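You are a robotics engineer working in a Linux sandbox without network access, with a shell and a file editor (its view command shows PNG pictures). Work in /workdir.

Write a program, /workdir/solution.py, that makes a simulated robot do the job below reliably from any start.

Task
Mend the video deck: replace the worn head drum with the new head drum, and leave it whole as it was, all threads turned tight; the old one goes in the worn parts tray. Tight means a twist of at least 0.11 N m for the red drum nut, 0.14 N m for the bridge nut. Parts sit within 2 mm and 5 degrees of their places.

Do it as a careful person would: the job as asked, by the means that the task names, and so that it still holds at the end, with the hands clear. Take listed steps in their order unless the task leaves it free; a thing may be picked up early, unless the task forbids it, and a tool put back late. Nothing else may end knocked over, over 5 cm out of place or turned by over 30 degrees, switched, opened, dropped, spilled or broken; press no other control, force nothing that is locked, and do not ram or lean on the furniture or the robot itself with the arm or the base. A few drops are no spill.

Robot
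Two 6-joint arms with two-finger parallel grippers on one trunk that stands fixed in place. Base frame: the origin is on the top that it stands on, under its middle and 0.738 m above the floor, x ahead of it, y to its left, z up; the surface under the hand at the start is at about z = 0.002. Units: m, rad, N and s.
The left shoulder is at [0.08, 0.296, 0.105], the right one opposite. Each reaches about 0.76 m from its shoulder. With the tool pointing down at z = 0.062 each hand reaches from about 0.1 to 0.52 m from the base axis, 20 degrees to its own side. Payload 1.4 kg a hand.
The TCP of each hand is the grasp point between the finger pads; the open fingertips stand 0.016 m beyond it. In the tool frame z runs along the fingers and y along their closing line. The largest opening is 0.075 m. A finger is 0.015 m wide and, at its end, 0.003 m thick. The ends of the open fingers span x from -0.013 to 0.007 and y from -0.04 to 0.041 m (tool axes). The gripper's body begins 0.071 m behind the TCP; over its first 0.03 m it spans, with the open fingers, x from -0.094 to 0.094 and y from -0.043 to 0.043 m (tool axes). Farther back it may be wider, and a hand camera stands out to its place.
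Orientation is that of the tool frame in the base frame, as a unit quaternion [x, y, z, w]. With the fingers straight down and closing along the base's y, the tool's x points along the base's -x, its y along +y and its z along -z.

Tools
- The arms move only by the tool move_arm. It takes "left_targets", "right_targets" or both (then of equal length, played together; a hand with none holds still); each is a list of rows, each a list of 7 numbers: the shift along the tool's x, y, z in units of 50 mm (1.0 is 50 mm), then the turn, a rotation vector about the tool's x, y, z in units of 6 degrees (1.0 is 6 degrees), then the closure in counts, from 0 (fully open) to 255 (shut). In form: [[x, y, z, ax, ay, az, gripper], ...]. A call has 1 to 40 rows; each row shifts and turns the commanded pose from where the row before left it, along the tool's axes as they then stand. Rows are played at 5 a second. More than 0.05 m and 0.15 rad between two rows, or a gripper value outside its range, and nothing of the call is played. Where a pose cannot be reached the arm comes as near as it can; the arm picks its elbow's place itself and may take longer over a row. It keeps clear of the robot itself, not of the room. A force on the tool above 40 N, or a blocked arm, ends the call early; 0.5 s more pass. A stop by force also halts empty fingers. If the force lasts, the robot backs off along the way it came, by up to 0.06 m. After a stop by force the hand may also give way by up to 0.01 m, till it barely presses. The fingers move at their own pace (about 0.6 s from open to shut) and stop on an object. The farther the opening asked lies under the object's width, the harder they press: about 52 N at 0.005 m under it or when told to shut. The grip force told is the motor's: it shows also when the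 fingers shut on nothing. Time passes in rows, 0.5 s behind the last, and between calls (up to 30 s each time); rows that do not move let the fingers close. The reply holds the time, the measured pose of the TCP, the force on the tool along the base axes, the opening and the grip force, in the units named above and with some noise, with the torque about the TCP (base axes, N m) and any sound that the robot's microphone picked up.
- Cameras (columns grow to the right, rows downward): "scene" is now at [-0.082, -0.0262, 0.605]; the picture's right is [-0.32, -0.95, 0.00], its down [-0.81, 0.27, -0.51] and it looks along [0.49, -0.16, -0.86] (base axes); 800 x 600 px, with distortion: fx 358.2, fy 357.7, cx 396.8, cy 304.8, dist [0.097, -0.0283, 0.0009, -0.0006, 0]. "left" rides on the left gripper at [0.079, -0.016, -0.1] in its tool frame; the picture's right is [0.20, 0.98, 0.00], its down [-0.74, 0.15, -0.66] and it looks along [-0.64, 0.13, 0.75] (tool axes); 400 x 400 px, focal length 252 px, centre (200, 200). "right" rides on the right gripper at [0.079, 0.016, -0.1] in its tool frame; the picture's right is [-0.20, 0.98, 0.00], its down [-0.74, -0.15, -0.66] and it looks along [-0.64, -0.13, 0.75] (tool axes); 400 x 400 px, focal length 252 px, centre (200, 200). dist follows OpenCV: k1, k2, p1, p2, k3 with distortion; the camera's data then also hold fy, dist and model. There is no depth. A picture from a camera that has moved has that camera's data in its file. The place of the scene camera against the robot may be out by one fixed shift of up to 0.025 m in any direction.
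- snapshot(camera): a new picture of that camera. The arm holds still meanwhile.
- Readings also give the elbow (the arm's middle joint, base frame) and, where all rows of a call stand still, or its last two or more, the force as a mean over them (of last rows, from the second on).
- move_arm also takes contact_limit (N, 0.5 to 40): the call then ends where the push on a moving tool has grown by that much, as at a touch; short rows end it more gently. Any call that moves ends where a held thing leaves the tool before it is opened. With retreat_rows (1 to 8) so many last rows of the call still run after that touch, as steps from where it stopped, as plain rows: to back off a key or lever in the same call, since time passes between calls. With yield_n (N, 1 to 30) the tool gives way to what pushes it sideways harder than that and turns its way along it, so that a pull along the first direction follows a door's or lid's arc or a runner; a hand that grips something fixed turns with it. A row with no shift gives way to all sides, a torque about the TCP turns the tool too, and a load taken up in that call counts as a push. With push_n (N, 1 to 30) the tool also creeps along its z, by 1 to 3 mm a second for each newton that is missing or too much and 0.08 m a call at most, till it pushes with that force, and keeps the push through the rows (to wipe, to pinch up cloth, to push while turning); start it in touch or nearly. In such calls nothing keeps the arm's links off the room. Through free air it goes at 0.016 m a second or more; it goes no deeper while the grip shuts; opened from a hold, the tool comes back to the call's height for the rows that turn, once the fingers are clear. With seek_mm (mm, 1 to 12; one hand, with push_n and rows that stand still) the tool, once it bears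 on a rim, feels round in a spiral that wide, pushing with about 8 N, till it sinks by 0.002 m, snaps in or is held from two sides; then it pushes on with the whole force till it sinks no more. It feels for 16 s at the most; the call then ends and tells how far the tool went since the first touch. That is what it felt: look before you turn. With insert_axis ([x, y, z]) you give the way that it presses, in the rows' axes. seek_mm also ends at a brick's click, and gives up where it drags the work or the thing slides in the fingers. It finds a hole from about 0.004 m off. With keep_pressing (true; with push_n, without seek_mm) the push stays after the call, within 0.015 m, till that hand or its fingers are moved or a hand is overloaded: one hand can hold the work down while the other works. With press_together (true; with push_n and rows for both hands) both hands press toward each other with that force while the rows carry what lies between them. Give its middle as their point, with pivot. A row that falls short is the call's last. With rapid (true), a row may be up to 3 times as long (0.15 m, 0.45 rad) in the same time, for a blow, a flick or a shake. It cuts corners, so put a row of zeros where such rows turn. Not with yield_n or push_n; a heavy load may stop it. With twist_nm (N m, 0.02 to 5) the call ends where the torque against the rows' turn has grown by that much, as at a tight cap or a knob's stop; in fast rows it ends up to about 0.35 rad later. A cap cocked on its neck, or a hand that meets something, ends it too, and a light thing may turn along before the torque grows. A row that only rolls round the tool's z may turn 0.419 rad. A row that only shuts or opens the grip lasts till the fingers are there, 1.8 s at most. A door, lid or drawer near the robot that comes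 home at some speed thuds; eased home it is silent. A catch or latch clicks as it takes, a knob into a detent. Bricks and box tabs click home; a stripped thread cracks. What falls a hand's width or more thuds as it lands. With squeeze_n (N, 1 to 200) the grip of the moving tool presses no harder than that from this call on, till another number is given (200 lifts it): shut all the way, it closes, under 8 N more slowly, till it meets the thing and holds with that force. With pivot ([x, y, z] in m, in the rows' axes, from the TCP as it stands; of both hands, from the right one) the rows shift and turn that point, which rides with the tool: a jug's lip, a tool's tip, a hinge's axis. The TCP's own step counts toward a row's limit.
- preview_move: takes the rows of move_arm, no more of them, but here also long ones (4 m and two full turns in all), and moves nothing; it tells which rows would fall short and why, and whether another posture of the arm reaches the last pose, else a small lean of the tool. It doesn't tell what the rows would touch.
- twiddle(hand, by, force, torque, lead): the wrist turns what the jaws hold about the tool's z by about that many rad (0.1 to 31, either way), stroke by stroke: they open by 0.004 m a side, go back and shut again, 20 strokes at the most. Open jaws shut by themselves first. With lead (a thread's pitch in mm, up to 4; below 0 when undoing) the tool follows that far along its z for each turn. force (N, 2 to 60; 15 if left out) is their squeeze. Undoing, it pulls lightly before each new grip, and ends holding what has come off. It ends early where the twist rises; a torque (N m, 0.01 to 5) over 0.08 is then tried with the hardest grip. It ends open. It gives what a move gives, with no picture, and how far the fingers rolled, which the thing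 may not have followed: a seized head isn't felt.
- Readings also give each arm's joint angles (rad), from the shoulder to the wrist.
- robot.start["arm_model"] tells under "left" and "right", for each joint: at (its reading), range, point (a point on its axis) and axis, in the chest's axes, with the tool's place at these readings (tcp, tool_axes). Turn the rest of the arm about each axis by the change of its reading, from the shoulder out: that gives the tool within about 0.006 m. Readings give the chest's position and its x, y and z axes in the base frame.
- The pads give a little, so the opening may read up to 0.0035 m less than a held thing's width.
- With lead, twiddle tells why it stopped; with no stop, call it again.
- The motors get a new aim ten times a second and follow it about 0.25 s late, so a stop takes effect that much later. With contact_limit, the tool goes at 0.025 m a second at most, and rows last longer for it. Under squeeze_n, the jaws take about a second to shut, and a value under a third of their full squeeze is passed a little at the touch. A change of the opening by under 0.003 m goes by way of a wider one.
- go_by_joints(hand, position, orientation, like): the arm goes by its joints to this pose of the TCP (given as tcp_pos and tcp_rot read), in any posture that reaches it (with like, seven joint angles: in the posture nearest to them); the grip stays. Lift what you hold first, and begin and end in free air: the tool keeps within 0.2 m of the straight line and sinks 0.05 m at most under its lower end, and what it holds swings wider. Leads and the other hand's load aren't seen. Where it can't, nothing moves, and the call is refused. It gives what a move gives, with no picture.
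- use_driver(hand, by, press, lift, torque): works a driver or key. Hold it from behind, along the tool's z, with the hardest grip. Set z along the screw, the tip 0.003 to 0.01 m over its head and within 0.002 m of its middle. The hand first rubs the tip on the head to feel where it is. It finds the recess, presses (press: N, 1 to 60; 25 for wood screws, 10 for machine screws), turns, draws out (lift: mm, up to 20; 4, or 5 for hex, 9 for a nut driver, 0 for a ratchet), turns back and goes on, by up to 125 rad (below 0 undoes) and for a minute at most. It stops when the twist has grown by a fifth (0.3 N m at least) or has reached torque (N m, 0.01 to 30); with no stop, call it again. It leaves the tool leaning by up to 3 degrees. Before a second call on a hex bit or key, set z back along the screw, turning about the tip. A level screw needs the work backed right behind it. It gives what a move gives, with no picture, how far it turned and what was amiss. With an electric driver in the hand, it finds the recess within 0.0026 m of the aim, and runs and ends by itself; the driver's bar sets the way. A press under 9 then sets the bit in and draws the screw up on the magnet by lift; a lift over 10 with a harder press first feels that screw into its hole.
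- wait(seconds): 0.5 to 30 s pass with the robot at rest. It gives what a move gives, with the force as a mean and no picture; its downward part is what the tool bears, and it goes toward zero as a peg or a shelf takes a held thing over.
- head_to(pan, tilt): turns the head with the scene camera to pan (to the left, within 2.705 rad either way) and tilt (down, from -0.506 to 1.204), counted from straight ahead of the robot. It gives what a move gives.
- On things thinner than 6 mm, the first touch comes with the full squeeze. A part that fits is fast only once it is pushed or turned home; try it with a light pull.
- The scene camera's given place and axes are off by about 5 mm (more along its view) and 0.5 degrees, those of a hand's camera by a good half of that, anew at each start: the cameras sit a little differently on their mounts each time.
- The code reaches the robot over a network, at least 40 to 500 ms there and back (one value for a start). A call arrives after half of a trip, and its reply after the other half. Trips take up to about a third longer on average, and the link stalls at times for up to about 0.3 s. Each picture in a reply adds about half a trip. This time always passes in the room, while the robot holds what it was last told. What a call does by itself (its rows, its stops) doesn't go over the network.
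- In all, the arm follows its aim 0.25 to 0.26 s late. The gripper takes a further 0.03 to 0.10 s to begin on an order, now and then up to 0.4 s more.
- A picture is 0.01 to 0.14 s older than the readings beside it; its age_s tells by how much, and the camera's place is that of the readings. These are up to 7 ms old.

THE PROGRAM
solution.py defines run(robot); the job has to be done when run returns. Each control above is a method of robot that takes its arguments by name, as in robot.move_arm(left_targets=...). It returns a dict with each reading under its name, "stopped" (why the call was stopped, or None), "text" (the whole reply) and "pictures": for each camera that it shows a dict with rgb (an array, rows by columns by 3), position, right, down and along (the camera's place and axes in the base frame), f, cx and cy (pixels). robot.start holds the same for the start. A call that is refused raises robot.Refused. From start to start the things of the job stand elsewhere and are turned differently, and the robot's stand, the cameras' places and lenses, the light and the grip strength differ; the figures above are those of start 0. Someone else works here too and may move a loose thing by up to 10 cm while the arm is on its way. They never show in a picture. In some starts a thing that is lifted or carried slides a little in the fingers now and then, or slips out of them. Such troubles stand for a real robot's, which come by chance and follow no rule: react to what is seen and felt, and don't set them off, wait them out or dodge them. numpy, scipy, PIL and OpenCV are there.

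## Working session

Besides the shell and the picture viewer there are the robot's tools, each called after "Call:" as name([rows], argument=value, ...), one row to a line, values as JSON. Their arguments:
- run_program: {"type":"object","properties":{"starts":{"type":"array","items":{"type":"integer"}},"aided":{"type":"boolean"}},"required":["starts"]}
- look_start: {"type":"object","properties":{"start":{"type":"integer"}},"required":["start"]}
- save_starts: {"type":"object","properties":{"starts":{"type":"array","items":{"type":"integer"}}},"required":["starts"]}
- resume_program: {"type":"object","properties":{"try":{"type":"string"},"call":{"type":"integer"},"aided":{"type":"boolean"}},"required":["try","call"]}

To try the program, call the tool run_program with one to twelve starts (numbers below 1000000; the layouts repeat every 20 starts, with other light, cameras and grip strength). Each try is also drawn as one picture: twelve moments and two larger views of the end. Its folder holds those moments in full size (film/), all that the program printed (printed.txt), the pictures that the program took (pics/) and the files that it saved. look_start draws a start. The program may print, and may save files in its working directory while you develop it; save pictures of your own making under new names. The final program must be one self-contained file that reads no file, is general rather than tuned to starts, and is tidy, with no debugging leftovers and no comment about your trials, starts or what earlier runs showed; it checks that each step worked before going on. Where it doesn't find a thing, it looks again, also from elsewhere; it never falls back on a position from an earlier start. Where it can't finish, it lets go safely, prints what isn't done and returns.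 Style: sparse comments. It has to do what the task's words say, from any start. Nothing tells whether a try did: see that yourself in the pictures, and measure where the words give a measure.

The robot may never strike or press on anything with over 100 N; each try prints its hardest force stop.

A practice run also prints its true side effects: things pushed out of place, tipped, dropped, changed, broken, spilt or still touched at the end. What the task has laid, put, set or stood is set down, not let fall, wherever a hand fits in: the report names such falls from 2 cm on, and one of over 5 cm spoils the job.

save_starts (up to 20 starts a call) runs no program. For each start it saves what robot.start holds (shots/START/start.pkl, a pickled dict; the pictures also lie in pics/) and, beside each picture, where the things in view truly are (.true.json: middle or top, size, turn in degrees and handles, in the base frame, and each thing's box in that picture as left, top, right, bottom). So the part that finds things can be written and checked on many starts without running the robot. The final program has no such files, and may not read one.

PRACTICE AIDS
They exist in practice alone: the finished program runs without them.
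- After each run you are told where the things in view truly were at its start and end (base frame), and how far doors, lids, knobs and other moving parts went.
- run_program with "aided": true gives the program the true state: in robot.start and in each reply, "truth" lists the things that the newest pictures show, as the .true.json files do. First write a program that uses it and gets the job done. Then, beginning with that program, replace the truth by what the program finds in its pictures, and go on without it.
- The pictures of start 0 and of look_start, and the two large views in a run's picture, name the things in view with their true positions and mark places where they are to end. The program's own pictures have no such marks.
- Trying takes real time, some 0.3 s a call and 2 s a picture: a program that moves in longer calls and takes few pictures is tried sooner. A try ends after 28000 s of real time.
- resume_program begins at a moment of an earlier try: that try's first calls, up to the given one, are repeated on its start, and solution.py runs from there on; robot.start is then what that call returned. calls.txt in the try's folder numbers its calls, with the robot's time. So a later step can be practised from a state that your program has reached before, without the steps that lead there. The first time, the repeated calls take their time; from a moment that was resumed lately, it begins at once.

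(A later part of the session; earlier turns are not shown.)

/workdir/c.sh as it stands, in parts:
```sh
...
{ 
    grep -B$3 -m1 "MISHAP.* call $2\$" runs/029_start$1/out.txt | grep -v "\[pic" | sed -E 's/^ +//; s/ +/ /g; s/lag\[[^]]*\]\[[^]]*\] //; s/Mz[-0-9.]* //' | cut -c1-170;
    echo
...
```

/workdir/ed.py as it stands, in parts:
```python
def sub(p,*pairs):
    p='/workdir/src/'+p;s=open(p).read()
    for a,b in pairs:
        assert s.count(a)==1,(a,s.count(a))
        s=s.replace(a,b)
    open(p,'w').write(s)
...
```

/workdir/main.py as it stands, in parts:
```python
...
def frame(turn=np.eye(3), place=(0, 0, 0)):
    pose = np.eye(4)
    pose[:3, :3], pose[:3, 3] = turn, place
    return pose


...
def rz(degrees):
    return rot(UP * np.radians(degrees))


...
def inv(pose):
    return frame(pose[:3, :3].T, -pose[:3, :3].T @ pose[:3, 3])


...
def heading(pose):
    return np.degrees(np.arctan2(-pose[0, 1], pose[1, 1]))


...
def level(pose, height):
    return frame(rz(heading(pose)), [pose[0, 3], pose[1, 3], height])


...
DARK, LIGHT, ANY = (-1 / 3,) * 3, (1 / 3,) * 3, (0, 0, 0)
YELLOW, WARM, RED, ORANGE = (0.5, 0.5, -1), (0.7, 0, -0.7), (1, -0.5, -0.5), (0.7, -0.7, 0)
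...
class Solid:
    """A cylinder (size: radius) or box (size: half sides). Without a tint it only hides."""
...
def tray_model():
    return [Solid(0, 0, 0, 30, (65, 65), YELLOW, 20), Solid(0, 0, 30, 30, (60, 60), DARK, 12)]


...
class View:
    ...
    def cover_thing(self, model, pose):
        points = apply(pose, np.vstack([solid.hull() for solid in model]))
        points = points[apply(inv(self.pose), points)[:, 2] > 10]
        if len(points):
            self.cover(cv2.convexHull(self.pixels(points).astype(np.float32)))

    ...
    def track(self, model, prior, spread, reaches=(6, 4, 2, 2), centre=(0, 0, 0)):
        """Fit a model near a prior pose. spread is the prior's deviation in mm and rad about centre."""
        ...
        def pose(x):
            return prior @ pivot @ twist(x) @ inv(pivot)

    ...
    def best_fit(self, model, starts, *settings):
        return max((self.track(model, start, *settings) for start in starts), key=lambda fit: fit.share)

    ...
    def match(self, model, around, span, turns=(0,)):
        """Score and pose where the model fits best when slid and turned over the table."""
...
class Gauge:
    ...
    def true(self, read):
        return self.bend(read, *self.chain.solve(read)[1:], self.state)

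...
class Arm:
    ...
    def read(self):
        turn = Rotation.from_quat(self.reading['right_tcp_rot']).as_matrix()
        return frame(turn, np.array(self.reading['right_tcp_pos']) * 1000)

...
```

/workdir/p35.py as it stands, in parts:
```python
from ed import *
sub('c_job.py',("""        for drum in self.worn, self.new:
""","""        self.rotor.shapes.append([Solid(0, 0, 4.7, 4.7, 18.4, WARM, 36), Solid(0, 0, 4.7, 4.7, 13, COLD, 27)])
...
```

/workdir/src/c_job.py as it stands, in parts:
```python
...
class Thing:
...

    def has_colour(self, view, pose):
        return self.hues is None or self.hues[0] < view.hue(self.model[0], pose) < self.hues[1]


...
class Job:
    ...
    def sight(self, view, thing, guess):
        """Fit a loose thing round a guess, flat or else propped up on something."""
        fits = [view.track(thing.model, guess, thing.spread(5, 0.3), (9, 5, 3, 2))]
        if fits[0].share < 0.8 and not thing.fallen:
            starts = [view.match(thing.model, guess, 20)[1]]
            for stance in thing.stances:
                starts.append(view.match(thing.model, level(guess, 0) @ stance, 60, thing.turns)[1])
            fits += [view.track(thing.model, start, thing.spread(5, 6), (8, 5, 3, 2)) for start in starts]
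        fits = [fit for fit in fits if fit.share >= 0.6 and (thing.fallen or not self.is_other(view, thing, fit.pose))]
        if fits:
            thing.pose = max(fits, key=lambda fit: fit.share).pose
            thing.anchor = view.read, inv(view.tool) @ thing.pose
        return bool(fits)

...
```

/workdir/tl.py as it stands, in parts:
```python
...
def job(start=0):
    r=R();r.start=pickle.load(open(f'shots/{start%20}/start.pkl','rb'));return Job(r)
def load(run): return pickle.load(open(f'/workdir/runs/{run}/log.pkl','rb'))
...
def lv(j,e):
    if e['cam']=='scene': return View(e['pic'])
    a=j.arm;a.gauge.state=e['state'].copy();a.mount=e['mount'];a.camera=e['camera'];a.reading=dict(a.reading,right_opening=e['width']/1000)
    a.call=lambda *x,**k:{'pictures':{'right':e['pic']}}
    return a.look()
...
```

Call:
run_program(starts=[1005,1008,112,113,114,115,116,117,118,119,102,103])

```text
start 1005: the program ran to its end; ended at 1463 s after 626 calls; force stops 0; side effects: none; picture: runs/031_start1005/film.png
truly, at the start (base frame, m): video deck middle [0.412, -0.239, 0.056], turned -52.0 degrees; new head drum middle [0.658, -0.338, 0.013], turned 59.0 degrees; drum rotor middle [0.432, -0.224, 0.071], turned -52.0 degrees; earth bridge middle [0.432, -0.224, 0.097], turned -52.0 degrees; red drum nut middle [0.432, -0.224, 0.083], turned -52.0 degrees; bridge nut middle [0.393, -0.173, 0.11], turned -52.0 degrees; bridge nut middle [0.471, -0.275, 0.11], turned -52.0 degrees; worn head drum middle [0.432, -0.224, 0.055], turned -52.0 degrees; worn parts tray top [0.2, -0.088, 0.006], turned -15.0 degrees; drum pad middle [0.552, -0.413, 0.007], turned -45.0 degrees; video deck leaflet middle [0.563, -0.037, 0.135], turned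 -42.0 degrees; worn parts tray middle [0.2, -0.088, 0.017], turned -15.0 degrees
truly, at the end (base frame, m): video deck middle [0.411, -0.239, 0.056], turned -53.0 degrees; new head drum middle [0.43, -0.224, 0.055], turned -34.0 degrees; drum rotor middle [0.43, -0.224, 0.071], turned 25.0 degrees; earth bridge middle [0.43, -0.224, 0.097], turned -53.0 degrees; bridge nut middle [0.392, -0.173, 0.11], turned 62.0 degrees; bridge nut middle [0.47, -0.275, 0.11], turned 76.0 degrees; worn head drum middle [0.199, -0.087, 0.017], turned 75.0 degrees; worn parts tray top [0.2, -0.088, 0.006], turned -15.0 degrees; worn parts tray middle [0.2, -0.088, 0.017], turned -15.0 degrees; video deck leaflet middle [0.563, -0.037, 0.135], turned -42.0 degrees
all steps done
mishaps: []

start 1008: the program ran to its end; ended at 1209 s after 606 calls; force stops 0; side effects: none; picture: runs/031_start1008/film.png
truly, at the start (base frame, m): video deck middle [0.42, -0.242, 0.056], turned -70.0 degrees; drum rotor middle [0.443, -0.234, 0.071], turned -70.0 degrees; earth bridge middle [0.443, -0.234, 0.097], turned -70.0 degrees; red drum nut middle [0.443, -0.234, 0.083], turned -70.0 degrees; bridge nut middle [0.422, -0.173, 0.11], turned -70.0 degrees; bridge nut middle [0.465, -0.294, 0.11], turned -70.0 degrees; worn head drum middle [0.443, -0.234, 0.055], turned -70.0 degrees; worn parts tray top [0.256, -0.063, 0.006], turned -31.0 degrees; drum pad middle [0.562, -0.417, 0.007], turned -47.0 degrees; worn parts tray middle [0.256, -0.063, 0.017], turned -31.0 degrees; video deck leaflet middle [0.576, -0.013, 0.135], turned -42.0 degrees
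truly, at the end (base frame, m): video deck middle [0.419, -0.242, 0.056], turned -70.0 degrees; new head drum middle [0.442, -0.233, 0.055], turned 102.0 degrees; drum rotor middle [0.442, -0.233, 0.071], turned 7.0 degrees; earth bridge middle [0.442, -0.234, 0.097], turned -70.0 degrees; red drum nut middle [0.442, -0.233, 0.083], turned -19.0 degrees; bridge nut middle [0.42, -0.173, 0.11], turned -38.0 degrees; bridge nut middle [0.464, -0.293, 0.11], turned -76.0 degrees; worn head drum middle [0.254, -0.062, 0.017], turned 59.0 degrees; worn parts tray top [0.256, -0.063, 0.006], turned -31.0 degrees; video deck leaflet middle [0.576, -0.013, 0.135], turned -42.0 degrees; worn parts tray middle [0.256, -0.063, 0.017], turned -31.0 degrees
all steps done
mishaps: []

start 112: the program ran to its end; ended at 1536 s after 679 calls; force stops 0; side effects: none; picture: runs/031_start112/film.png
truly, at the start (base frame, m): video deck middle [0.357, -0.228, 0.056], turned -44.0 degrees; new head drum middle [0.559, -0.393, 0.023], turned 141.0 degrees; drum rotor middle [0.375, -0.21, 0.071], turned -44.0 degrees; earth bridge middle [0.375, -0.21, 0.097], turned -44.0 degrees; red drum nut middle [0.375, -0.21, 0.083], turned -44.0 degrees; bridge nut middle [0.329, -0.166, 0.11], turned -44.0 degrees; bridge nut middle [0.421, -0.255, 0.11], turned -44.0 degrees; worn head drum middle [0.375, -0.21, 0.055], turned -44.0 degrees; worn parts tray top [0.181, -0.027, 0.006], turned -28.0 degrees; drum pad middle [0.529, -0.364, 0.007], turned -75.0 degrees; video deck leaflet middle [0.496, -0.009, 0.135], turned -34.0 degrees; worn parts tray middle [0.181, -0.027, 0.017], turned -28.0 degrees
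truly, at the end (base frame, m): video deck middle [0.358, -0.228, 0.056], turned -44.0 degrees; new head drum middle [0.375, -0.21, 0.055], turned -144.0 degrees; drum rotor middle [0.375, -0.21, 0.071], turned -4.0 degrees; earth bridge middle [0.375, -0.21, 0.097], turned -45.0 degrees; bridge nut middle [0.329, -0.165, 0.11], turned 67.0 degrees; bridge nut middle [0.421, -0.255, 0.11], turned 120.0 degrees; worn head drum middle [0.18, -0.027, 0.017], turned 62.0 degrees; worn parts tray top [0.181, -0.027, 0.006], turned -28.0 degrees; worn parts tray middle [0.181, -0.027, 0.017], turned -28.0 degrees; video deck leaflet middle [0.496, -0.009, 0.135], turned -34.0 degrees
all steps done
mishaps: ['the fingers missed the new head drum call 256', 'the rotor has been moved call 319', 'the drum nut has been moved call 375', 'the second bridge nut has been moved call 486']

start 113: the program ran to its end; ended at 1267 s after 637 calls; force stops 0; side effects: none; picture: runs/031_start113/film.png
truly, at the start (base frame, m): video deck middle [0.347, -0.277, 0.056], turned -34.0 degrees; new head drum middle [0.485, -0.472, 0.013], turned -137.0 degrees; drum rotor middle [0.361, -0.256, 0.071], turned -34.0 degrees; earth bridge middle [0.361, -0.256, 0.097], turned -34.0 degrees; bridge nut middle [0.308, -0.22, 0.11], turned -34.0 degrees; bridge nut middle [0.414, -0.293, 0.11], turned -29.0 degrees; worn head drum middle [0.361, -0.256, 0.055], turned -34.0 degrees; worn parts tray top [0.135, -0.125, 0.006], turned -57.0 degrees; drum pad middle [0.516, -0.378, 0.007], turned -45.0 degrees; video deck leaflet middle [0.514, -0.044, 0.135], turned -38.0 degrees; worn parts tray middle [0.135, -0.125, 0.017], turned -57.0 degrees
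truly, at the end (base frame, m): video deck middle [0.347, -0.276, 0.056], turned -35.0 degrees; new head drum middle [0.361, -0.255, 0.055], turned -152.0 degrees; drum rotor middle [0.361, -0.256, 0.071], turned -75.0 degrees; earth bridge middle [0.361, -0.255, 0.097], turned -35.0 degrees; bridge nut middle [0.308, -0.219, 0.11], turned 19.0 degrees; bridge nut middle [0.414, -0.292, 0.11], turned 15.0 degrees; worn head drum middle [0.149, -0.115, 0.017], turned 33.0 degrees; worn parts tray top [0.135, -0.125, 0.006], turned -57.0 degrees; video deck leaflet middle [0.514, -0.044, 0.135], turned -38.0 degrees; worn parts tray middle [0.135, -0.125, 0.017], turned -57.0 degrees
all steps done
mishaps: ['the bridge has been moved call 395', 'the first bridge nut has been moved call 532']

start 114: the program ran to its end; ended at 1230 s after 640 calls; force stops 0; side effects: none; picture: runs/031_start114/film.png
truly, at the start (base frame, m): video deck middle [0.43, -0.251, 0.056], turned -32.0 degrees; new head drum middle [0.403, -0.519, 0.011], turned -167.0 degrees; drum rotor middle [0.444, -0.23, 0.071], turned -32.0 degrees; earth bridge middle [0.444, -0.23, 0.097], turned -32.0 degrees; bridge nut middle [0.39, -0.196, 0.11], turned -32.0 degrees; bridge nut middle [0.498, -0.265, 0.11], turned -32.0 degrees; worn head drum middle [0.444, -0.23, 0.055], turned -32.0 degrees; worn parts tray top [0.233, -0.124, 0.006], turned -48.0 degrees; drum pad middle [0.552, -0.413, 0.007], turned -45.0 degrees; worn parts tray middle [0.233, -0.124, 0.017], turned -48.0 degrees; video deck leaflet middle [0.558, -0.031, 0.135], turned -44.0 degrees
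truly, at the end (base frame, m): video deck middle [0.429, -0.251, 0.056], turned -32.0 degrees; new head drum middle [0.443, -0.229, 0.055], turned -169.0 degrees; drum rotor middle [0.442, -0.23, 0.071], turned 4.0 degrees; earth bridge middle [0.443, -0.23, 0.097], turned -32.0 degrees; bridge nut middle [0.388, -0.196, 0.11], turned -52.0 degrees; bridge nut middle [0.497, -0.264, 0.11], turned 175.0 degrees; worn head drum middle [0.232, -0.123, 0.017], turned 43.0 degrees; worn parts tray top [0.233, -0.124, 0.006], turned -48.0 degrees; video deck leaflet middle [0.558, -0.031, 0.135], turned -44.0 degrees; worn parts tray middle [0.233, -0.124, 0.017], turned -48.0 degrees
all steps done
mishaps: ['the rotor has been moved call 291', 'the second bridge nut has been moved call 450', 'the first bridge nut has been moved call 563']

start 115: the program ran to its end; ended at 1626 s after 703 calls; force stops 0; side effects: none; picture: runs/031_start115/film.png
truly, at the start (base frame, m): video deck middle [0.415, -0.253, 0.056], turned -33.0 degrees; new head drum middle [0.643, -0.369, 0.013], turned -141.0 degrees; drum rotor middle [0.429, -0.232, 0.071], turned -33.0 degrees; earth bridge middle [0.429, -0.232, 0.097], turned -33.0 degrees; red drum nut middle [0.428, -0.232, 0.083], turned -33.0 degrees; bridge nut middle [0.375, -0.198, 0.11], turned -33.0 degrees; bridge nut middle [0.482, -0.267, 0.11], turned -33.0 degrees; worn head drum middle [0.429, -0.232, 0.055], turned -33.0 degrees; worn parts tray top [0.185, -0.122, 0.006], turned -51.0 degrees; drum pad middle [0.552, -0.413, 0.007], turned -45.0 degrees; video deck leaflet middle [0.61, -0.104, 0.135], turned -41.0 degrees; worn parts tray middle [0.185, -0.122, 0.017], turned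 -51.0 degrees
truly, at the end (base frame, m): video deck middle [0.414, -0.253, 0.056], turned -33.0 degrees; new head drum middle [0.427, -0.231, 0.055], turned -134.0 degrees; drum rotor middle [0.427, -0.232, 0.071], turned 34.0 degrees; earth bridge middle [0.427, -0.232, 0.097], turned -32.0 degrees; bridge nut middle [0.374, -0.197, 0.11], turned 98.0 degrees; bridge nut middle [0.481, -0.266, 0.11], turned 88.0 degrees; worn head drum middle [0.184, -0.124, 0.017], turned 40.0 degrees; worn parts tray top [0.185, -0.122, 0.006], turned -51.0 degrees; worn parts tray middle [0.185, -0.122, 0.017], turned -51.0 degrees
all steps done
mishaps: ['the arm stopped: stopped in row 23 (right hand): the held thing left the tool; the commanded pose is now the measured one call 89', 'something keeps the fingers from the new head drum call 261', 'the rotor has been moved call 342', 'the drum nut has been moved call 396', 'the bridge has been moved call 479']

start 116: the program ran to its end; ended at 1186 s after 516 calls; force stops 0; side effects: none; picture: runs/031_start116/film.png
truly, at the start (base frame, m): video deck middle [0.367, -0.21, 0.056], turned -44.0 degrees; new head drum middle [0.361, -0.459, 0.012], turned -65.0 degrees; drum rotor middle [0.385, -0.192, 0.071], turned -44.0 degrees; earth bridge middle [0.385, -0.192, 0.097], turned -44.0 degrees; red drum nut middle [0.385, -0.192, 0.083], turned -44.0 degrees; bridge nut middle [0.339, -0.147, 0.11], turned -44.0 degrees; bridge nut middle [0.431, -0.236, 0.11], turned -44.0 degrees; worn head drum middle [0.385, -0.192, 0.055], turned -44.0 degrees; worn parts tray top [0.164, -0.067, 0.006], turned -63.0 degrees; drum pad middle [0.516, -0.378, 0.007], turned -45.0 degrees;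 video deck leaflet middle [0.618, -0.132, 0.135], turned -48.0 degrees; worn parts tray middle [0.164, -0.067, 0.017], turned -63.0 degrees
truly, at the end (base frame, m): video deck middle [0.368, -0.21, 0.056], turned -44.0 degrees; new head drum middle [0.384, -0.192, 0.055], turned -79.0 degrees; drum rotor middle [0.385, -0.191, 0.071], turned 36.0 degrees; earth bridge middle [0.273, -0.453, 0.006], turned -97.0 degrees; red drum nut middle [0.385, -0.192, 0.083], turned 14.0 degrees; bridge nut middle [0.316, -0.348, 0.009], turned 2.0 degrees; bridge nut middle [0.215, -0.354, 0.007], turned 31.0 degrees; worn head drum middle [0.162, -0.068, 0.017], turned 27.0 degrees; worn parts tray top [0.164, -0.067, 0.006], turned -63.0 degrees; drum pad middle [0.517, -0.377, 0.007], turned -45.0 degrees; worn parts tray middle [0.164, -0.067, 0.017], turned -63.0 degrees
GAVE UP in fit the bridge the bridge has been moved
mishaps: ['the arm stopped: stopped in row 26 (right hand): the held thing left the tool; the commanded pose is now the measured one call 87', 'the new head drum has been moved call 257', 'the rotor has been moved call 332', 'the bridge has been moved call 453', 'the bridge has been moved call 465', 'the bridge has been moved call 478', 'the bridge has been moved call 491', 'the bridge has been moved call 503', 'the bridge has been moved call 516']

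start 117: the program ran to its end; ended at 1391 s after 649 calls; force stops 0; side effects: none; picture: runs/031_start117/film.png
truly, at the start (base frame, m): video deck middle [0.403, -0.225, 0.056], turned -46.0 degrees; new head drum middle [0.521, -0.461, 0.023], turned -146.0 degrees; drum rotor middle [0.421, -0.208, 0.071], turned -46.0 degrees; earth bridge middle [0.421, -0.208, 0.097], turned -46.0 degrees; red drum nut middle [0.421, -0.208, 0.083], turned -46.0 degrees; bridge nut middle [0.376, -0.161, 0.11], turned -46.0 degrees; bridge nut middle [0.465, -0.254, 0.11], turned -46.0 degrees; worn head drum middle [0.421, -0.208, 0.055], turned -46.0 degrees; worn parts tray top [0.281, -0.019, 0.006], turned -47.0 degrees; drum pad middle [0.513, -0.425, 0.007], turned -56.0 degrees; worn parts tray middle [0.281, -0.019, 0.017], turned -47.0 degrees; video deck leaflet middle [0.53, 0.018, 0.135], turned -42.0 degrees
truly, at the end (base frame, m): video deck middle [0.403, -0.224, 0.056], turned -46.0 degrees; new head drum middle [0.421, -0.207, 0.055], turned -103.0 degrees; drum rotor middle [0.421, -0.207, 0.071], turned -44.0 degrees; earth bridge middle [0.42, -0.207, 0.097], turned -46.0 degrees; bridge nut middle [0.377, -0.161, 0.11], turned 104.0 degrees; bridge nut middle [0.465, -0.253, 0.11], turned 37.0 degrees; worn head drum middle [0.28, -0.018, 0.017], turned 44.0 degrees; worn parts tray top [0.281, -0.019, 0.006], turned -47.0 degrees; worn parts tray middle [0.281, -0.019, 0.017], turned -47.0 degrees; video deck leaflet middle [0.53, 0.018, 0.135], turned -42.0 degrees
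all steps done
mishaps: ['the drum nut has been moved call 353', 'the first bridge nut has been moved call 553']

start 118: the program ran to its end; ended at 1335 s after 659 calls; force stops 0; side effects: none; picture: runs/031_start118/film.png
truly, at the start (base frame, m): video deck middle [0.386, -0.216, 0.056], turned -45.0 degrees; new head drum middle [0.55, -0.308, 0.023], turned 77.0 degrees; drum rotor middle [0.404, -0.199, 0.071], turned -45.0 degrees; earth bridge middle [0.404, -0.199, 0.097], turned -45.0 degrees; red drum nut middle [0.404, -0.199, 0.083], turned -45.0 degrees; bridge nut middle [0.359, -0.153, 0.11], turned -45.0 degrees; bridge nut middle [0.449, -0.244, 0.11], turned -45.0 degrees; worn head drum middle [0.404, -0.199, 0.055], turned -45.0 degrees; worn parts tray top [0.198, -0.052, 0.006], turned -39.0 degrees; drum pad middle [0.568, -0.286, 0.007], turned -45.0 degrees; worn parts tray middle [0.198, -0.052, 0.017], turned -39.0 degrees; video deck leaflet middle [0.542, 0.012, 0.135], turned -50.0 degrees
truly, at the end (base frame, m): video deck middle [0.386, -0.216, 0.056], turned -45.0 degrees; new head drum middle [0.403, -0.198, 0.055], turned 122.0 degrees; drum rotor middle [0.404, -0.198, 0.071], turned 50.0 degrees; earth bridge middle [0.404, -0.199, 0.097], turned -45.0 degrees; bridge nut middle [0.359, -0.153, 0.11], turned -25.0 degrees; bridge nut middle [0.449, -0.244, 0.11], turned -16.0 degrees; worn head drum middle [0.196, -0.05, 0.017], turned 51.0 degrees; worn parts tray top [0.198, -0.052, 0.006], turned -39.0 degrees; worn parts tray middle [0.198, -0.052, 0.017], turned -39.0 degrees; video deck leaflet middle [0.542, 0.012, 0.135], turned -50.0 degrees
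all steps done
mishaps: ['the new head drum has been moved call 254', 'the drum nut has been moved call 353', 'the bridge has been moved call 432', 'the second bridge nut has been moved call 484']

start 119: the program ran to its end; ended at 1449 s after 666 calls; force stops 0; side effects: none; picture: runs/031_start119/film.png
truly, at the start (base frame, m): video deck middle [0.435, -0.231, 0.056], turned -52.0 degrees; new head drum middle [0.505, -0.517, 0.013], turned 129.0 degrees; drum rotor middle [0.454, -0.216, 0.071], turned -52.0 degrees; earth bridge middle [0.454, -0.216, 0.097], turned -52.0 degrees; red drum nut middle [0.454, -0.216, 0.083], turned -52.0 degrees; bridge nut middle [0.415, -0.165, 0.11], turned -52.0 degrees; bridge nut middle [0.493, -0.267, 0.11], turned -52.0 degrees; worn head drum middle [0.454, -0.216, 0.055], turned -52.0 degrees; worn parts tray top [0.263, -0.074, 0.006], turned -63.0 degrees; drum pad middle [0.587, -0.378, 0.007], turned -45.0 degrees; worn parts tray middle [0.263, -0.074, 0.017], turned -63.0 degrees; video deck leaflet middle [0.603, -0.039, 0.135], turned -39.0 degrees
truly, at the end (base frame, m): video deck middle [0.436, -0.231, 0.056], turned -52.0 degrees; new head drum middle [0.456, -0.215, 0.055], turned 25.0 degrees; drum rotor middle [0.456, -0.215, 0.071], turned -52.0 degrees; earth bridge middle [0.456, -0.215, 0.097], turned -53.0 degrees; bridge nut middle [0.417, -0.165, 0.11], turned 68.0 degrees; bridge nut middle [0.495, -0.266, 0.11], turned -13.0 degrees; worn head drum middle [0.263, -0.073, 0.017], turned 27.0 degrees; worn parts tray top [0.263, -0.074, 0.006], turned -63.0 degrees; worn parts tray middle [0.263, -0.074, 0.017], turned -63.0 degrees; video deck leaflet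 middle [0.603, -0.039, 0.135], turned -39.0 degrees
all steps done
mishaps: ['the new head drum has been moved call 248', 'the rotor has been moved call 325', 'the drum nut has been moved call 376', 'the second bridge nut has been moved call 489']

start 102: the program ran to its end; ended at 1325 s after 654 calls; force stops 0; side effects: none; picture: runs/031_start102/film.png
truly, at the start (base frame, m): video deck middle [0.396, -0.248, 0.056], turned -58.0 degrees; new head drum middle [0.337, -0.454, 0.011], turned 13.0 degrees; drum rotor middle [0.417, -0.235, 0.071], turned -58.0 degrees; earth bridge middle [0.417, -0.235, 0.097], turned -58.0 degrees; red drum nut middle [0.417, -0.235, 0.083], turned -58.0 degrees; bridge nut middle [0.383, -0.18, 0.11], turned -58.0 degrees; bridge nut middle [0.451, -0.289, 0.11], turned -58.0 degrees; worn head drum middle [0.417, -0.235, 0.055], turned -58.0 degrees; worn parts tray top [0.26, -0.028, 0.006], turned -60.0 degrees; drum pad middle [0.552, -0.413, 0.007], turned -45.0 degrees; video deck leaflet middle [0.642, -0.137, 0.135], turned -40.0 degrees; worn parts tray middle [0.26, -0.028, 0.017], turned -60.0 degrees
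truly, at the end (base frame, m): video deck middle [0.396, -0.248, 0.056], turned -58.0 degrees; new head drum middle [0.417, -0.234, 0.055], turned -17.0 degrees; drum rotor middle [0.417, -0.235, 0.071], turned -58.0 degrees; earth bridge middle [0.417, -0.234, 0.097], turned -58.0 degrees; bridge nut middle [0.384, -0.18, 0.11], turned 128.0 degrees; bridge nut middle [0.451, -0.289, 0.11], turned -30.0 degrees; worn head drum middle [0.262, -0.029, 0.017], turned 31.0 degrees; worn parts tray top [0.26, -0.028, 0.006], turned -60.0 degrees; worn parts tray middle [0.26, -0.028, 0.017], turned -60.0 degrees
all steps done
mishaps: ['the rotor has been moved call 287', 'the drum nut has been moved call 351', 'the second bridge nut has been moved call 463', 'the first bridge nut has been moved call 553']

start 103: the program ran to its end; ended at 1595 s after 687 calls; force stops 0; side effects: none; picture: runs/031_start103/film.png
truly, at the start (base frame, m): video deck middle [0.413, -0.254, 0.056], turned -34.0 degrees; new head drum middle [0.704, -0.327, 0.019], turned 38.0 degrees; drum rotor middle [0.427, -0.233, 0.071], turned -34.0 degrees; earth bridge middle [0.427, -0.233, 0.097], turned -34.0 degrees; red drum nut middle [0.427, -0.233, 0.083], turned -34.0 degrees; bridge nut middle [0.374, -0.198, 0.11], turned -34.0 degrees; bridge nut middle [0.48, -0.269, 0.11], turned -34.0 degrees; worn head drum middle [0.427, -0.233, 0.055], turned -34.0 degrees; worn parts tray top [0.227, -0.09, 0.006], turned -70.0 degrees; drum pad middle [0.641, -0.32, 0.007], turned -17.0 degrees; worn parts tray middle [0.227, -0.09, 0.017], turned -70.0 degrees; video deck leaflet middle [0.617, -0.013, 0.135], turned -49.0 degrees
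truly, at the end (base frame, m): video deck middle [0.411, -0.253, 0.056], turned -33.0 degrees; new head drum middle [0.424, -0.232, 0.055], turned -28.0 degrees; drum rotor middle [0.425, -0.233, 0.071], turned -83.0 degrees; earth bridge middle [0.425, -0.232, 0.097], turned -33.0 degrees; bridge nut middle [0.371, -0.197, 0.11], turned 164.0 degrees; bridge nut middle [0.478, -0.267, 0.11], turned 71.0 degrees; worn head drum middle [0.226, -0.089, 0.017], turned 20.0 degrees; worn parts tray top [0.227, -0.09, 0.006], turned -70.0 degrees; worn parts tray middle [0.227, -0.09, 0.017], turned -70.0 degrees; video deck leaflet middle [0.617, -0.013, 0.135], turned -49.0 degrees
all steps done
mishaps: ['the fingers missed the new head drum call 257', 'the drum nut has been moved call 381', 'the first bridge nut has been moved call 595']
```

```bash
cd /workdir; awk '/STEP 11/,0' runs/031_start116/out.txt | sed -E 's/^ +//; s/ +/ /g; s/lag\[[^]]*\]\[[^]]*\] //; s/Mz[-0-9.]* //' | cut -c1-220 | head -64; cat pm.py
```

```text
=== STEP 11 fit the bridge call 445 t 1031.2 real 1368
c446 t1033.2 n1 deck[ 0.4 26.5 109.3] h46.8 l0.3 F[-1.3, -0.3, -0.8] w74.9
locate bridge
c447 t1038.0 n19 deck[ 101.4 -244.1 76.5] h-36.9 l0.2 F[2.0, -1.5, 1.7] w74.9
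[pic 95 call 448]
sight bridge True [0.93] guess [ 266.3 -455.5 3.9] -> [ 267. -455.8 2.5] [-0.9 1.4 83. ]
pick bridge
choose_grasp 0.0 [ 268.1 -444.4 19.2] [179.1 1.4 83. ]
c449 t1040.7 n1 deck[ 100.2 -243.2 73.8] h-37.0 l0.1 F[-1.9, 0.7, 0.0] w47.5
c450 t1045.4 n18 deck[ 98.5 -236. 44. ] h-96.7 l1.7 F[-0.4, -0.8, 1.4] w47.5
[pic 96 call 451]
sight bridge True [0.83] guess [ 267. -455.8 2.5] -> [ 266.9 -456. 3.3] [ 1. -1.7 -96.9]
c452 t1048.2 n6 deck[ 97.4 -237.2 11.8] h-96.9 l1.8 F[0.1, 0.0, 0.9] w47.5
correct miss [-0.7 1. -1.3 0.1] trim [-0.7 0.9 -1.2 0.1]
[pic 97 call 453]
sight bridge True [0.64, 0.64, 0.66, 0.64] guess [ 266.9 -456. 3.3] -> [ 266.7 -456.2 3.6] [-0.5 1.3 83. ]
!! MISHAP the bridge has been moved call 453
Mishap: the bridge has been moved.
recover
c455 t1054.3 n1 deck[ 98.3 -236.7 11.3] h-96.9 l2.0 F[0.8, -1.7, 1.8] w61.4
c456 t1055.8 n3 deck[ 94.6 -235.8 32.5] h-96.9 l1.5 F[-0.7, 0.1, -0.9] w61.4
c457 t1058.6 n8 deck[ 96.5 -236.2 144.5] h-96.9 l1.8 F[-0.1, 1.8, -1.9] w61.4
c458 t1060.1 n1 deck[ 96.6 -237.1 144.6] h-96.9 l1.8 F[-1.0, 0.9, -0.8] w74.9
locate bridge
c459 t1064.1 n15 deck[ 100.6 -245.7 77.5] h-37.1 l0.4 F[1.5, -1.5, 2.0] w74.9
[pic 98 call 460]
sight bridge True [0.94] guess [ 266.7 -456.2 3.6] -> [ 267.5 -455.3 2.7] [-0.8 1.6 83.1]
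pick bridge
choose_grasp 0.0 [ 268.6 -443.9 19.3] [179.2 1.6 83.1]
c461 t1066.8 n1 deck[ 99. -244.8 74.9] h-37.1 l0.1 F[-1.9, 1.3, -0.8] w48.0
c462 t1071.5 n18 deck[ 96.1 -235.9 43.6] h-96.7 l1.8 F[1.9, -2.1, 1.7] w48.0
[pic 99 call 463]
sight bridge True [0.79, 0.79, 0.79, 0.77] guess [ 267.5 -455.3 2.7] -> [ 266.7 -456.1 3.2] [ 1.5 -1.8 -96.9]
c464 t1075.7 n6 deck[ 96.5 -236.3 11.1] h-96.7 l2.3 F[1.5, -1.3, 2.8] w48.0
correct miss [-0.9 -0.3 -0.7 -0.1] trim [-0.8 -0.3 -0.6 -0.1]
[pic 100 call 465]
sight bridge True [0.64, 0.64, 0.67, 0.62] guess [ 266.7 -456.1 3.2] -> [ 266.8 -456.5 3.7] [-0.8 1.4 82.9]
!! MISHAP the bridge has been moved call 465
Mishap: the bridge has been moved.
recover
c467 t1082.0 n1 deck[ 101.1 -233.8 12.3] h-97.0 l3.4 F[2.2, -0.4, 2.6] w61.9
c468 t1083.6 n3 deck[ 95.3 -234.3 33.1] h-96.9 l2.0 F[0.2, 0.5, -1.5] w61.9
c469 t1086.2 n8 deck[ 96.7 -235.7 143.3] h-96.8 l1.9 F[-1.0, 1.2, -2.1] w61.9
c470 t1087.6 n1 deck[ 96.5 -236.8 144.6] h-96.7 l2.2 F[0.5, -0.1, -0.6] w74.9
locate bridge
c471 t1091.6 n15 deck[ 101.8 -243.5 76.9] h-37.2 l0.3 F[-0.6, -0.9, 1.4] w74.9
[pic 101 call 472]
sight bridge True [0.93] guess [ 266.8 -456.5 3.7] -> [ 267.4 -455.7 2.3] [-0.8 1.6 83.1]
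pick bridge
choose_grasp 0.0 [ 268.5 -444.3 19. ] [179.2 1.6 83.1]
c473 t1094.5 n1 deck[ 100.9 -243.6 74.6] h-37.2 l0.2 F[0.0, -0.8, -0.2] w48.0
c474 t1099.1 n18 deck[ 96.6 -234.8 43.9] h-96.6 l1.9 F[0.1, -1.9, 2.2] w48.0
[pic 102 call 475]
sight bridge True [0.79, 0.79, 0.81, 0.71] guess [ 267.4 -455.7 2.3] -> [ 266.8 -456. 3.1] [ 1. -1.5 -96.9]
c476 t1103.3 n6 deck[ 96.8 -236. 12.3] h-96.6 l1.9 F[-1.0, -0.2, 0.6] w48.0
correct miss [-1.2 -0.3 -2. -0.3] trim [-1.1 -0.3 -1.8 -0.3]
c477 t1104.5 n1 deck[ 96.7 -236.6 11.2] h-96.7 l2.0 F[2.1, -0.5, 3.8] w48.0
correct miss [-0.8 -0. -0.9 -0.2] trim [-1.8 -0.3 -2.6 -0.4]
[pic 103 call 478]
sight bridge True [0.66, 0.66, 0.69, 0.65] guess [ 266.8 -456. 3.1] -> [ 266.5 -457.1 3.4] [-0.7 1.3 82.8]
!! MISHAP the bridge has been moved call 478
Mishap: the bridge has been moved.
recover
c480 t1110.9 n1 deck[ 101.5 -234.5 12.2] h-97.0 l3.1 F[0.8, 0.4, 2.2] w61.9
from tl import *
import sys
ims=[]
for a in sys.argv[2:]:
    s,ks=a.split(':');L=load(f'{sys.argv[1]}_start{s}')
    for k in map(int,ks.split(',')):
        im=np.ascontiguousarray(L[k]['pic']['rgb'][...,::-1]).copy()
        if im.shape[0]!=400: im=cv2.resize(im[:,100:700],(400,400))
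        im=im[:330].copy();cv2.putText(im,f'{s}:{k}',(5,322),0,.7,(0,255,255),2);ims.append(im)
cv2.imwrite('v/a.png',grid(ims,min(4,len(ims))))
```

```bash
cd /workdir; python3 - <<'E'
from ed import *
sub('c_job.py',
 ("""    def has_colour(self, view, pose):
""", """    def aligned(self, pose, other):
        \"\"\"Of the poses that look the same as pose, the one that is turned most like other.\"\"\"
        turn = heading(inv(pose) @ other)
        return pose @ frame(rz(self.period * round(turn / self.period) if self.period else turn))

    def has_colour(self, view, pose):
"""),
 ("thing.pose = max(fits, key=lambda fit: fit.share).pose", "thing.pose = thing.aligned(max(fits, key=lambda fit: fit.share).pose, guess)"))
E
c(){ grep -B$3 -m1 "MISHAP.* call $2\$" runs/031_start$1/out.txt | grep -v "\[pic" | sed -E 's/^ +//; s/ +/ /g; s/Mz[-0-9.]* //' | cut -c1-200; echo; }; c 115 261 9; c 112 256 12; c 103 257 12; grep -h "FAKE\|NEAR\|INJECT" runs/031_*/out.txt | sed -E 's/^ +//; s/ +/ /g' | grep -c FAKE;  grep -h "NEAR" runs/031_*/out.txt | sed -E 's/^ +//; s/ +/ /g'
```

```text
locate new head drum
c257 t685.0 n25 deck[152.9 -22.6 113.8] h83.8 l10.2 lag[-0.9 0.8 4. ][-0.1 -0.2 0. ] F[-1.7, 0.1, -0.3] w75.0
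sight new head drum True [0.93] guess [ 659.6 -365.8 2.4] -> [ 659.5 -368.2 2. ] [ 0. -1.1 0.1]
pick new head drum
choose_grasp 33.0 [ 651.8 -368.2 17.8] [ 180. 34.1 -179.9]
c259 t689.6 n1 deck[152.9 -22.8 113.7] h83.8 l10.2 lag[-1. 0.7 3.9][-0.1 -0.2 0. ] F[0.6, -0.1, 1.2] w75.0
c260 t695.5 n22 deck[254.9 22.8 44.4] h0.5 l33.5 lag[-2.7 -1.2 0.8][0.1 0.6 0.4] F[-7.4, 0.1, -0.7] w75.0
c261 t697.6 n6 deck[260.5 24.8 25.2] h0.3 l35.4 lag[ 3.2 -2.4 13.1][-0.4 -1.3 0.3] F[4.6, -1.5, 4.0] w75.0
!! MISHAP something keeps the fingers from the new head drum call 261

c250 t656.8 n22 deck[236.4 110.6 54. ] h-4.5 l24.0 lag[-1.2 -1.5 1.2][ 0.1 -0.1 0.2] F[2.1, 0.5, 0.1] w75.0
c251 t658.9 n6 deck[237. 113. 23.8] h-4.5 l22.4 lag[ 0.9 -0.2 2.9][ 0.1 -0.5 0.3] F[-12.9, 0.2, -1.9] w75.0
correct miss [-0.9 0.2 -3. -0.3] trim [-0.8 0.2 -2.7 -0.2]
c252 t659.9 n1 deck[235.9 112. 15.8] h-4.9 l21.9 lag[ 0.3 -0.3 -2.5][-0.2 0. 0.1] F[4.5, -1.1, 1.3] w75.0
correct miss [0.5 0.2 5.1 0.1] trim [-0.3 0.3 1.9 -0.1]
c253 t661.2 n2 deck[237.4 113.3 25. ] h-4.8 l22.3 lag[ 1.7 -0.6 2.2][-0.1 -0.3 0.1] F[-3.4, -0.2, -0.2] w75.0
correct miss [-1.4 0.3 -4.2 0. ] trim [-1.6 0.6 -1.8 -0.1]
c254 t662.2 n1 deck[235.4 112.1 17.4] h-4.8 l21.7 lag[ 0.7 -0.4 -1.5][-0.1 0.2 0.1] F[11.4, -1.0, 0.2] w75.0
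correct miss [ 0.8 -0.2 3.4 0. ] trim [-0.8 0.4 1.2 -0.1]
c255 t663.2 n1 deck[235.9 112.1 20.3] h-4.9 l21.8 lag[ 0.3 -0.4 -1.8][-0.2 0.1 -0.1] F[-3.5, 0.1, -0.9] w75.0
correct miss [0.5 0.1 0.6 0.1] trim [-0.3 0.4 1.8 0. ]
c256 t666.6 n1 deck[235.9 112.2 21.3] h-5.0 l21.8 lag[ 0.4 -0.3 -0.7][-0.1 0.1 -0.1] F[-1.0, -0.1, -1.3] w0.0
!! MISHAP the fingers missed the new head drum call 256

c251 t684.8 n6 deck[199.5 104.9 23.6] h-17.1 l27.1 lag[-0.7 -0.5 6.5][-0.1 -0.5 -0.2] F[3.0, 1.8, 1.8] w75.0
correct miss [ 0.7 0.5 -6.4 0.2] trim [ 0.6 0.5 -5.8 0.1]
c252 t686.1 n2 deck[199.6 104.7 23.2] h-17.1 l27.3 lag[-1.3 -1.2 11.9][-0.3 -0.7 -0.3] F[3.3, 0.4, 3.8] w75.0
correct miss [ 0.7 0.8 -6. 0.2] trim [ 1.2 1.2 -6. 0.3]
c253 t687.3 n1 deck[199.8 105.6 23.4] h-16.9 l27.0 lag[-1.2 -1.2 12.3][-0.2 -0.4 -0.3] F[5.4, 0.8, 2.9] w75.0
correct miss [-0. 0.1 -6.2 -0. ] trim [ 1.2 1.3 -6. 0.3]
c254 t688.4 n1 deck[200.1 105. 23.2] h-16.9 l27.0 lag[-1.3 -2. 12. ][-0.2 -0.4 -0.2] F[-1.6, 0.0, 2.4] w75.0
correct miss [ 0.1 0.8 -6. -0. ] trim [ 1.2 2.1 -6. 0.2]
c255 t689.6 n1 deck[200. 105.7 23.4] h-16.9 l27.2 lag[-1. -2.2 12.3][-0.3 -0.6 -0.2] F[7.3, 0.8, 5.2] w75.0
correct miss [-0.3 0.2 -6.2 -0. ] trim [ 1. 2.2 -6. 0.2]
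c256 t690.7 n1 deck[200.1 105.6 23.1] h-16.9 l27.2 lag[-0.8 -2.4 11.9][-0.3 -0.6 -0.2] F[3.5, 0.3, 4.2] w75.0
c257 t694.0 n1 deck[201.9 106.9 22.7] h-17.0 l27.4 lag[ 1.4 -2.3 11.5][-0.3 -0.8 -0.3] F[-4.6, -0.3, 0.8] w0.0
!! MISHAP the fingers missed the new head drum call 257

37
NEAR spot [ 210.4 -354.7 1. ] [ 0. 0. -8.5]
NEAR spot [ 210.4 -354.7 1. ] [ 0. 0. 17.7]
NEAR spot [ 210.4 -354.7 1. ] [ 0. 0. 19.7]
NEAR spot [ 217.9 -357.5 1. ] [ 0. 0. -110.3]
NEAR spot [ 210.4 -354.7 1. ] [ 0. 0. 33.7]
NEAR spot [ 210.4 -354.7 1. ] [ 0. 0. 27.5]
NEAR spot [ 210.4 -354.7 1. ] [ 0. 0. 17.1]
NEAR spot [ 210.4 -354.7 1. ] [ 0. 0. -0.3]
NEAR spot [ 217.9 -357.5 1. ] [ 0. 0. 85.1]
NEAR spot [ 210.4 -354.7 1. ] [0. 0. 5.9]
```

```bash
cd /workdir; for s in 1005 1008 112 113 114 115 116 117 118 119 102 103; do echo "$s: $(grep -c 'goes_on.*False' runs/031_start$s/out.txt) retries; hunts $(grep -c '^ *hunt' runs/031_start$s/out.txt); overviews $(grep -c '^ *overview' runs/031_start$s/out.txt); sightFalse $(grep -c 'sight.*False' runs/031_start$s/out.txt); $(grep 'resists' runs/031_start$s/out.txt | grep -o '0\.[0-9]*' | tr '\n' ' ') maxF $(grep -o 'F\[[^]]*\]' runs/031_start$s/out.txt | tr -d 'F[],' | awk '{m=sqrt($1*$1+$2*$2+$3*$3); if(m>M)M=m} END{print M}')"; done; grep -h "sight" runs/031_*/out.txt | grep -v "tray\|seated" | sed -E 's/^ +//; s/ +/ /g' | python3 -c "
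import sys,re,collections,numpy as np
D=collections.defaultdict(list)
for l in sys.stdin:
    m=re.match(r'sight (.*) (True|False) \[(.*?)\]',l)
    if m and m[2]=='True': D[m[1]].append(max(map(float,m[3].split(',')[-4:])))
for k,v in D.items(): print(k,len(v),np.percentile(v,[0,2,5,25,50]).round(2))"
```

```text
1005: 0 retries; hunts 0; overviews 4; sightFalse 0; 0.21 0.24 0.17  maxF 13.5919
1008: 0 retries; hunts 0; overviews 4; sightFalse 0; 0.23 0.17 0.17  maxF 15.0283
112: 0 retries; hunts 0; overviews 4; sightFalse 7; 0.21 0.21 0.22  maxF 13.2944
113: 0 retries; hunts 0; overviews 4; sightFalse 4; 0.25 0.24 0.30  maxF 13.9162
114: 0 retries; hunts 0; overviews 4; sightFalse 6; 0.14 0.20 0.31  maxF 14.5221
115: 0 retries; hunts 0; overviews 4; sightFalse 6; 0.17 0.30 0.23  maxF 13.3116
116: 1 retries; hunts 0; overviews 4; sightFalse 4; 0.15  maxF 11.5256
117: 0 retries; hunts 0; overviews 4; sightFalse 4; 0.27 0.33 0.24  maxF 14.0221
118: 0 retries; hunts 0; overviews 4; sightFalse 8; 0.18 0.20 0.18  maxF 14.3311
119: 1 retries; hunts 0; overviews 4; sightFalse 8; 0.16 0.28 0.19  maxF 25.3641
102: 0 retries; hunts 0; overviews 4; sightFalse 8; 0.28 0.19 0.21  maxF 13.1446
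103: 1 retries; hunts 0; overviews 4; sightFalse 5; 0.15 0.22 0.22  maxF 13.3514
new head drum 66 [0.3  0.61 0.69 0.88 0.94]
first bridge nut 56 [0.73 0.75 0.8  0.9  0.96]
second bridge nut 57 [0.71 0.77 0.81 0.88 0.94]
bridge 67 [0.63 0.66 0.67 0.86 0.93]
drum nut 61 [0.9  0.9  0.92 1.   1.  ]
rotor 59 [0.42 0.56 0.78 0.88 0.92]
worn head drum 23 [0.91 0.91 0.91 0.92 0.93]
```

```bash
cd /workdir; export OMP_NUM_THREADS=1; cat > k10.py <<'E'
from h2 import *
data=[]
for d in sorted(glob.glob('runs/0[23][17]_*')):
    run=d[5:];s=int(run.split('start')[1]);j=job(s)
    if run[:3] not in('027','031'): continue
    L=load(run)
    for e,n in zip(L,L[1:]):
        a,b=e['things'][7][0],n['things'][7][0]
        if e['cam']=='right' and b is not None and (a is None or np.abs(a-b).max()>1e-6):
            v=lv(j,e)
            if e['carried']: v.cover_thing(j.worn.model,v.tool@e['held'])
            data.append((v,b,bool(e['carried'])))
print(len(data));data=data[::2]
def test(model):
    sh,z=[],[]
    for v,b,c in data:
        f=v.best_fit(model,[level(b,h) for h in(0,5)],[4,4,4,.06,.06,.1],(8,5,3,2));sh.append(f.share);z.append(f.pose[2,3])
    return f'share {np.percentile(sh,[0,10,50])} z {np.percentile(z,[0,10,50,90,100])}'
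for h,o,i,t in [(30,65,60,DARK),(32,65,60,DARK),(34,65,60,DARK),(34,66,61,DARK),(34,66,60,DARK),(34,65,61,DARK),(34,64,59,DARK),(34,67,62,DARK),(30,67,62,DARK),(34,65,60,ANY),(32,66,61,DARK),(32,68,63,DARK)]:
    print(h,o,i,t==ANY,test([Solid(0,0,0,h,(o,o),YELLOW,20),Solid(0,0,h,h,(i,i),t,12)]),flush=True)
E
time python3 k10.py; python3 -c "
import json
t=json.load(open('shots/5/pics/000_scene.true.json'));t=t if isinstance(t,list) else t['things']
for x in t:
    if 'tray' in x['name']: print(x)"
```

```text
134
30 65 60 False share [0.   0.   0.79] z [-1.76 -0.61  0.85  6.27  7.46]
32 65 60 False share [0.   0.   0.79] z [-3.7  -1.02  2.37  4.56  5.45]
34 65 60 False share [0.   0.   0.77] z [-5.62 -2.38  0.56  2.95  4.44]
34 66 61 False share [0.   0.   0.79] z [-4.46 -1.89 -0.29  0.34  4.49]
34 66 60 False share [0.   0.   0.55] z [-5.11 -2.82 -0.34  0.62  5.54]
34 65 61 False share [0.   0.   0.91] z [-5.1  -0.15  0.66  1.82  3.07]
34 64 59 False share [0.   0.   0.74] z [-2.88 -0.85  0.58  5.02  6.13]
34 67 62 False share [0.   0.   0.82] z [-5.8  -4.39 -2.83  0.    5.4 ]
30 67 62 False share [0.   0.   0.83] z [-5.7  -1.4   0.    1.51  2.03]
34 65 60 True share [0.   0.   0.77] z [-5.59 -2.37  0.49  2.54  4.19]
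32 66 61 False share [0.   0.   0.81] z [-5.68 -1.83  0.56  1.83  4.42]
32 68 63 False share [0.   0.   0.84] z [-6.85 -5.22 -3.5   0.    6.19]
{'name': 'worn parts tray', 'top': [0.2, -0.088, 0.006], 'size': [0.12, 0.12], 'yaw': -15.0}
{'name': 'worn parts tray', 'centre': [0.2, -0.088, 0.017], 'size': [0.13, 0.13, 0.03], 'yaw': -15.0, 'tilt': 0, 'foot_top_z': [0.002, 0.032], 'box': [328, 302, 417, 390]}
real	0m16.033s
user	0m14.714s
sys	0m1.159s
```

```bash
cd /workdir; export OMP_NUM_THREADS=1; python3 - <<'E'
s=open('k10.py').read()
s=s.replace("print(len(data));data=data[::2]","data=[d for d in data if d[0].track(tray_model(),d[1],[4,4,4,.06,.06,.1]).share>.3];print(len(data))")
i=s.index("for h,o,i,t in");k=s.index("\n",i)
s=s[:i]+"for h,o,i,t in [(30,65,60,DARK),(30,65,61,DARK),(30,65,61.5,DARK),(30,65,62,DARK),(32,65,61,DARK),(32,65,61.5,DARK),(34,65,61,DARK),(30,65,61,ANY)]:"+s[k:]
open('k10.py','w').write(s)
E
python3 k10.py
```

```text
97
30 65 60 False share [0.32 0.75 0.82] z [-1.79 -0.66  1.85  6.29  7.71]
30 65 61 False share [0.36 0.85 0.96] z [-1.46  1.45  4.71  5.87  7.13]
30 65 61.5 False share [0.36 0.75 0.88] z [-1.42  1.31  4.7   5.88  6.87]
30 65 62 False share [0.36 0.62 0.73] z [-2.04  0.06  4.64  5.71  6.93]
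32 65 61 False share [0.32 0.87 0.98] z [-3.45  1.44  2.94  3.89  5.15]
32 65 61.5 False share [0.34 0.77 0.89] z [-3.41  1.41  2.77  4.08  5.11]
34 65 61 False share [0.32 0.87 0.97] z [-5.1  -0.15  0.96  1.94  3.15]
30 65 61 True share [0.36 0.86 0.96] z [-1.45  1.76  4.83  5.88  7.15]
```

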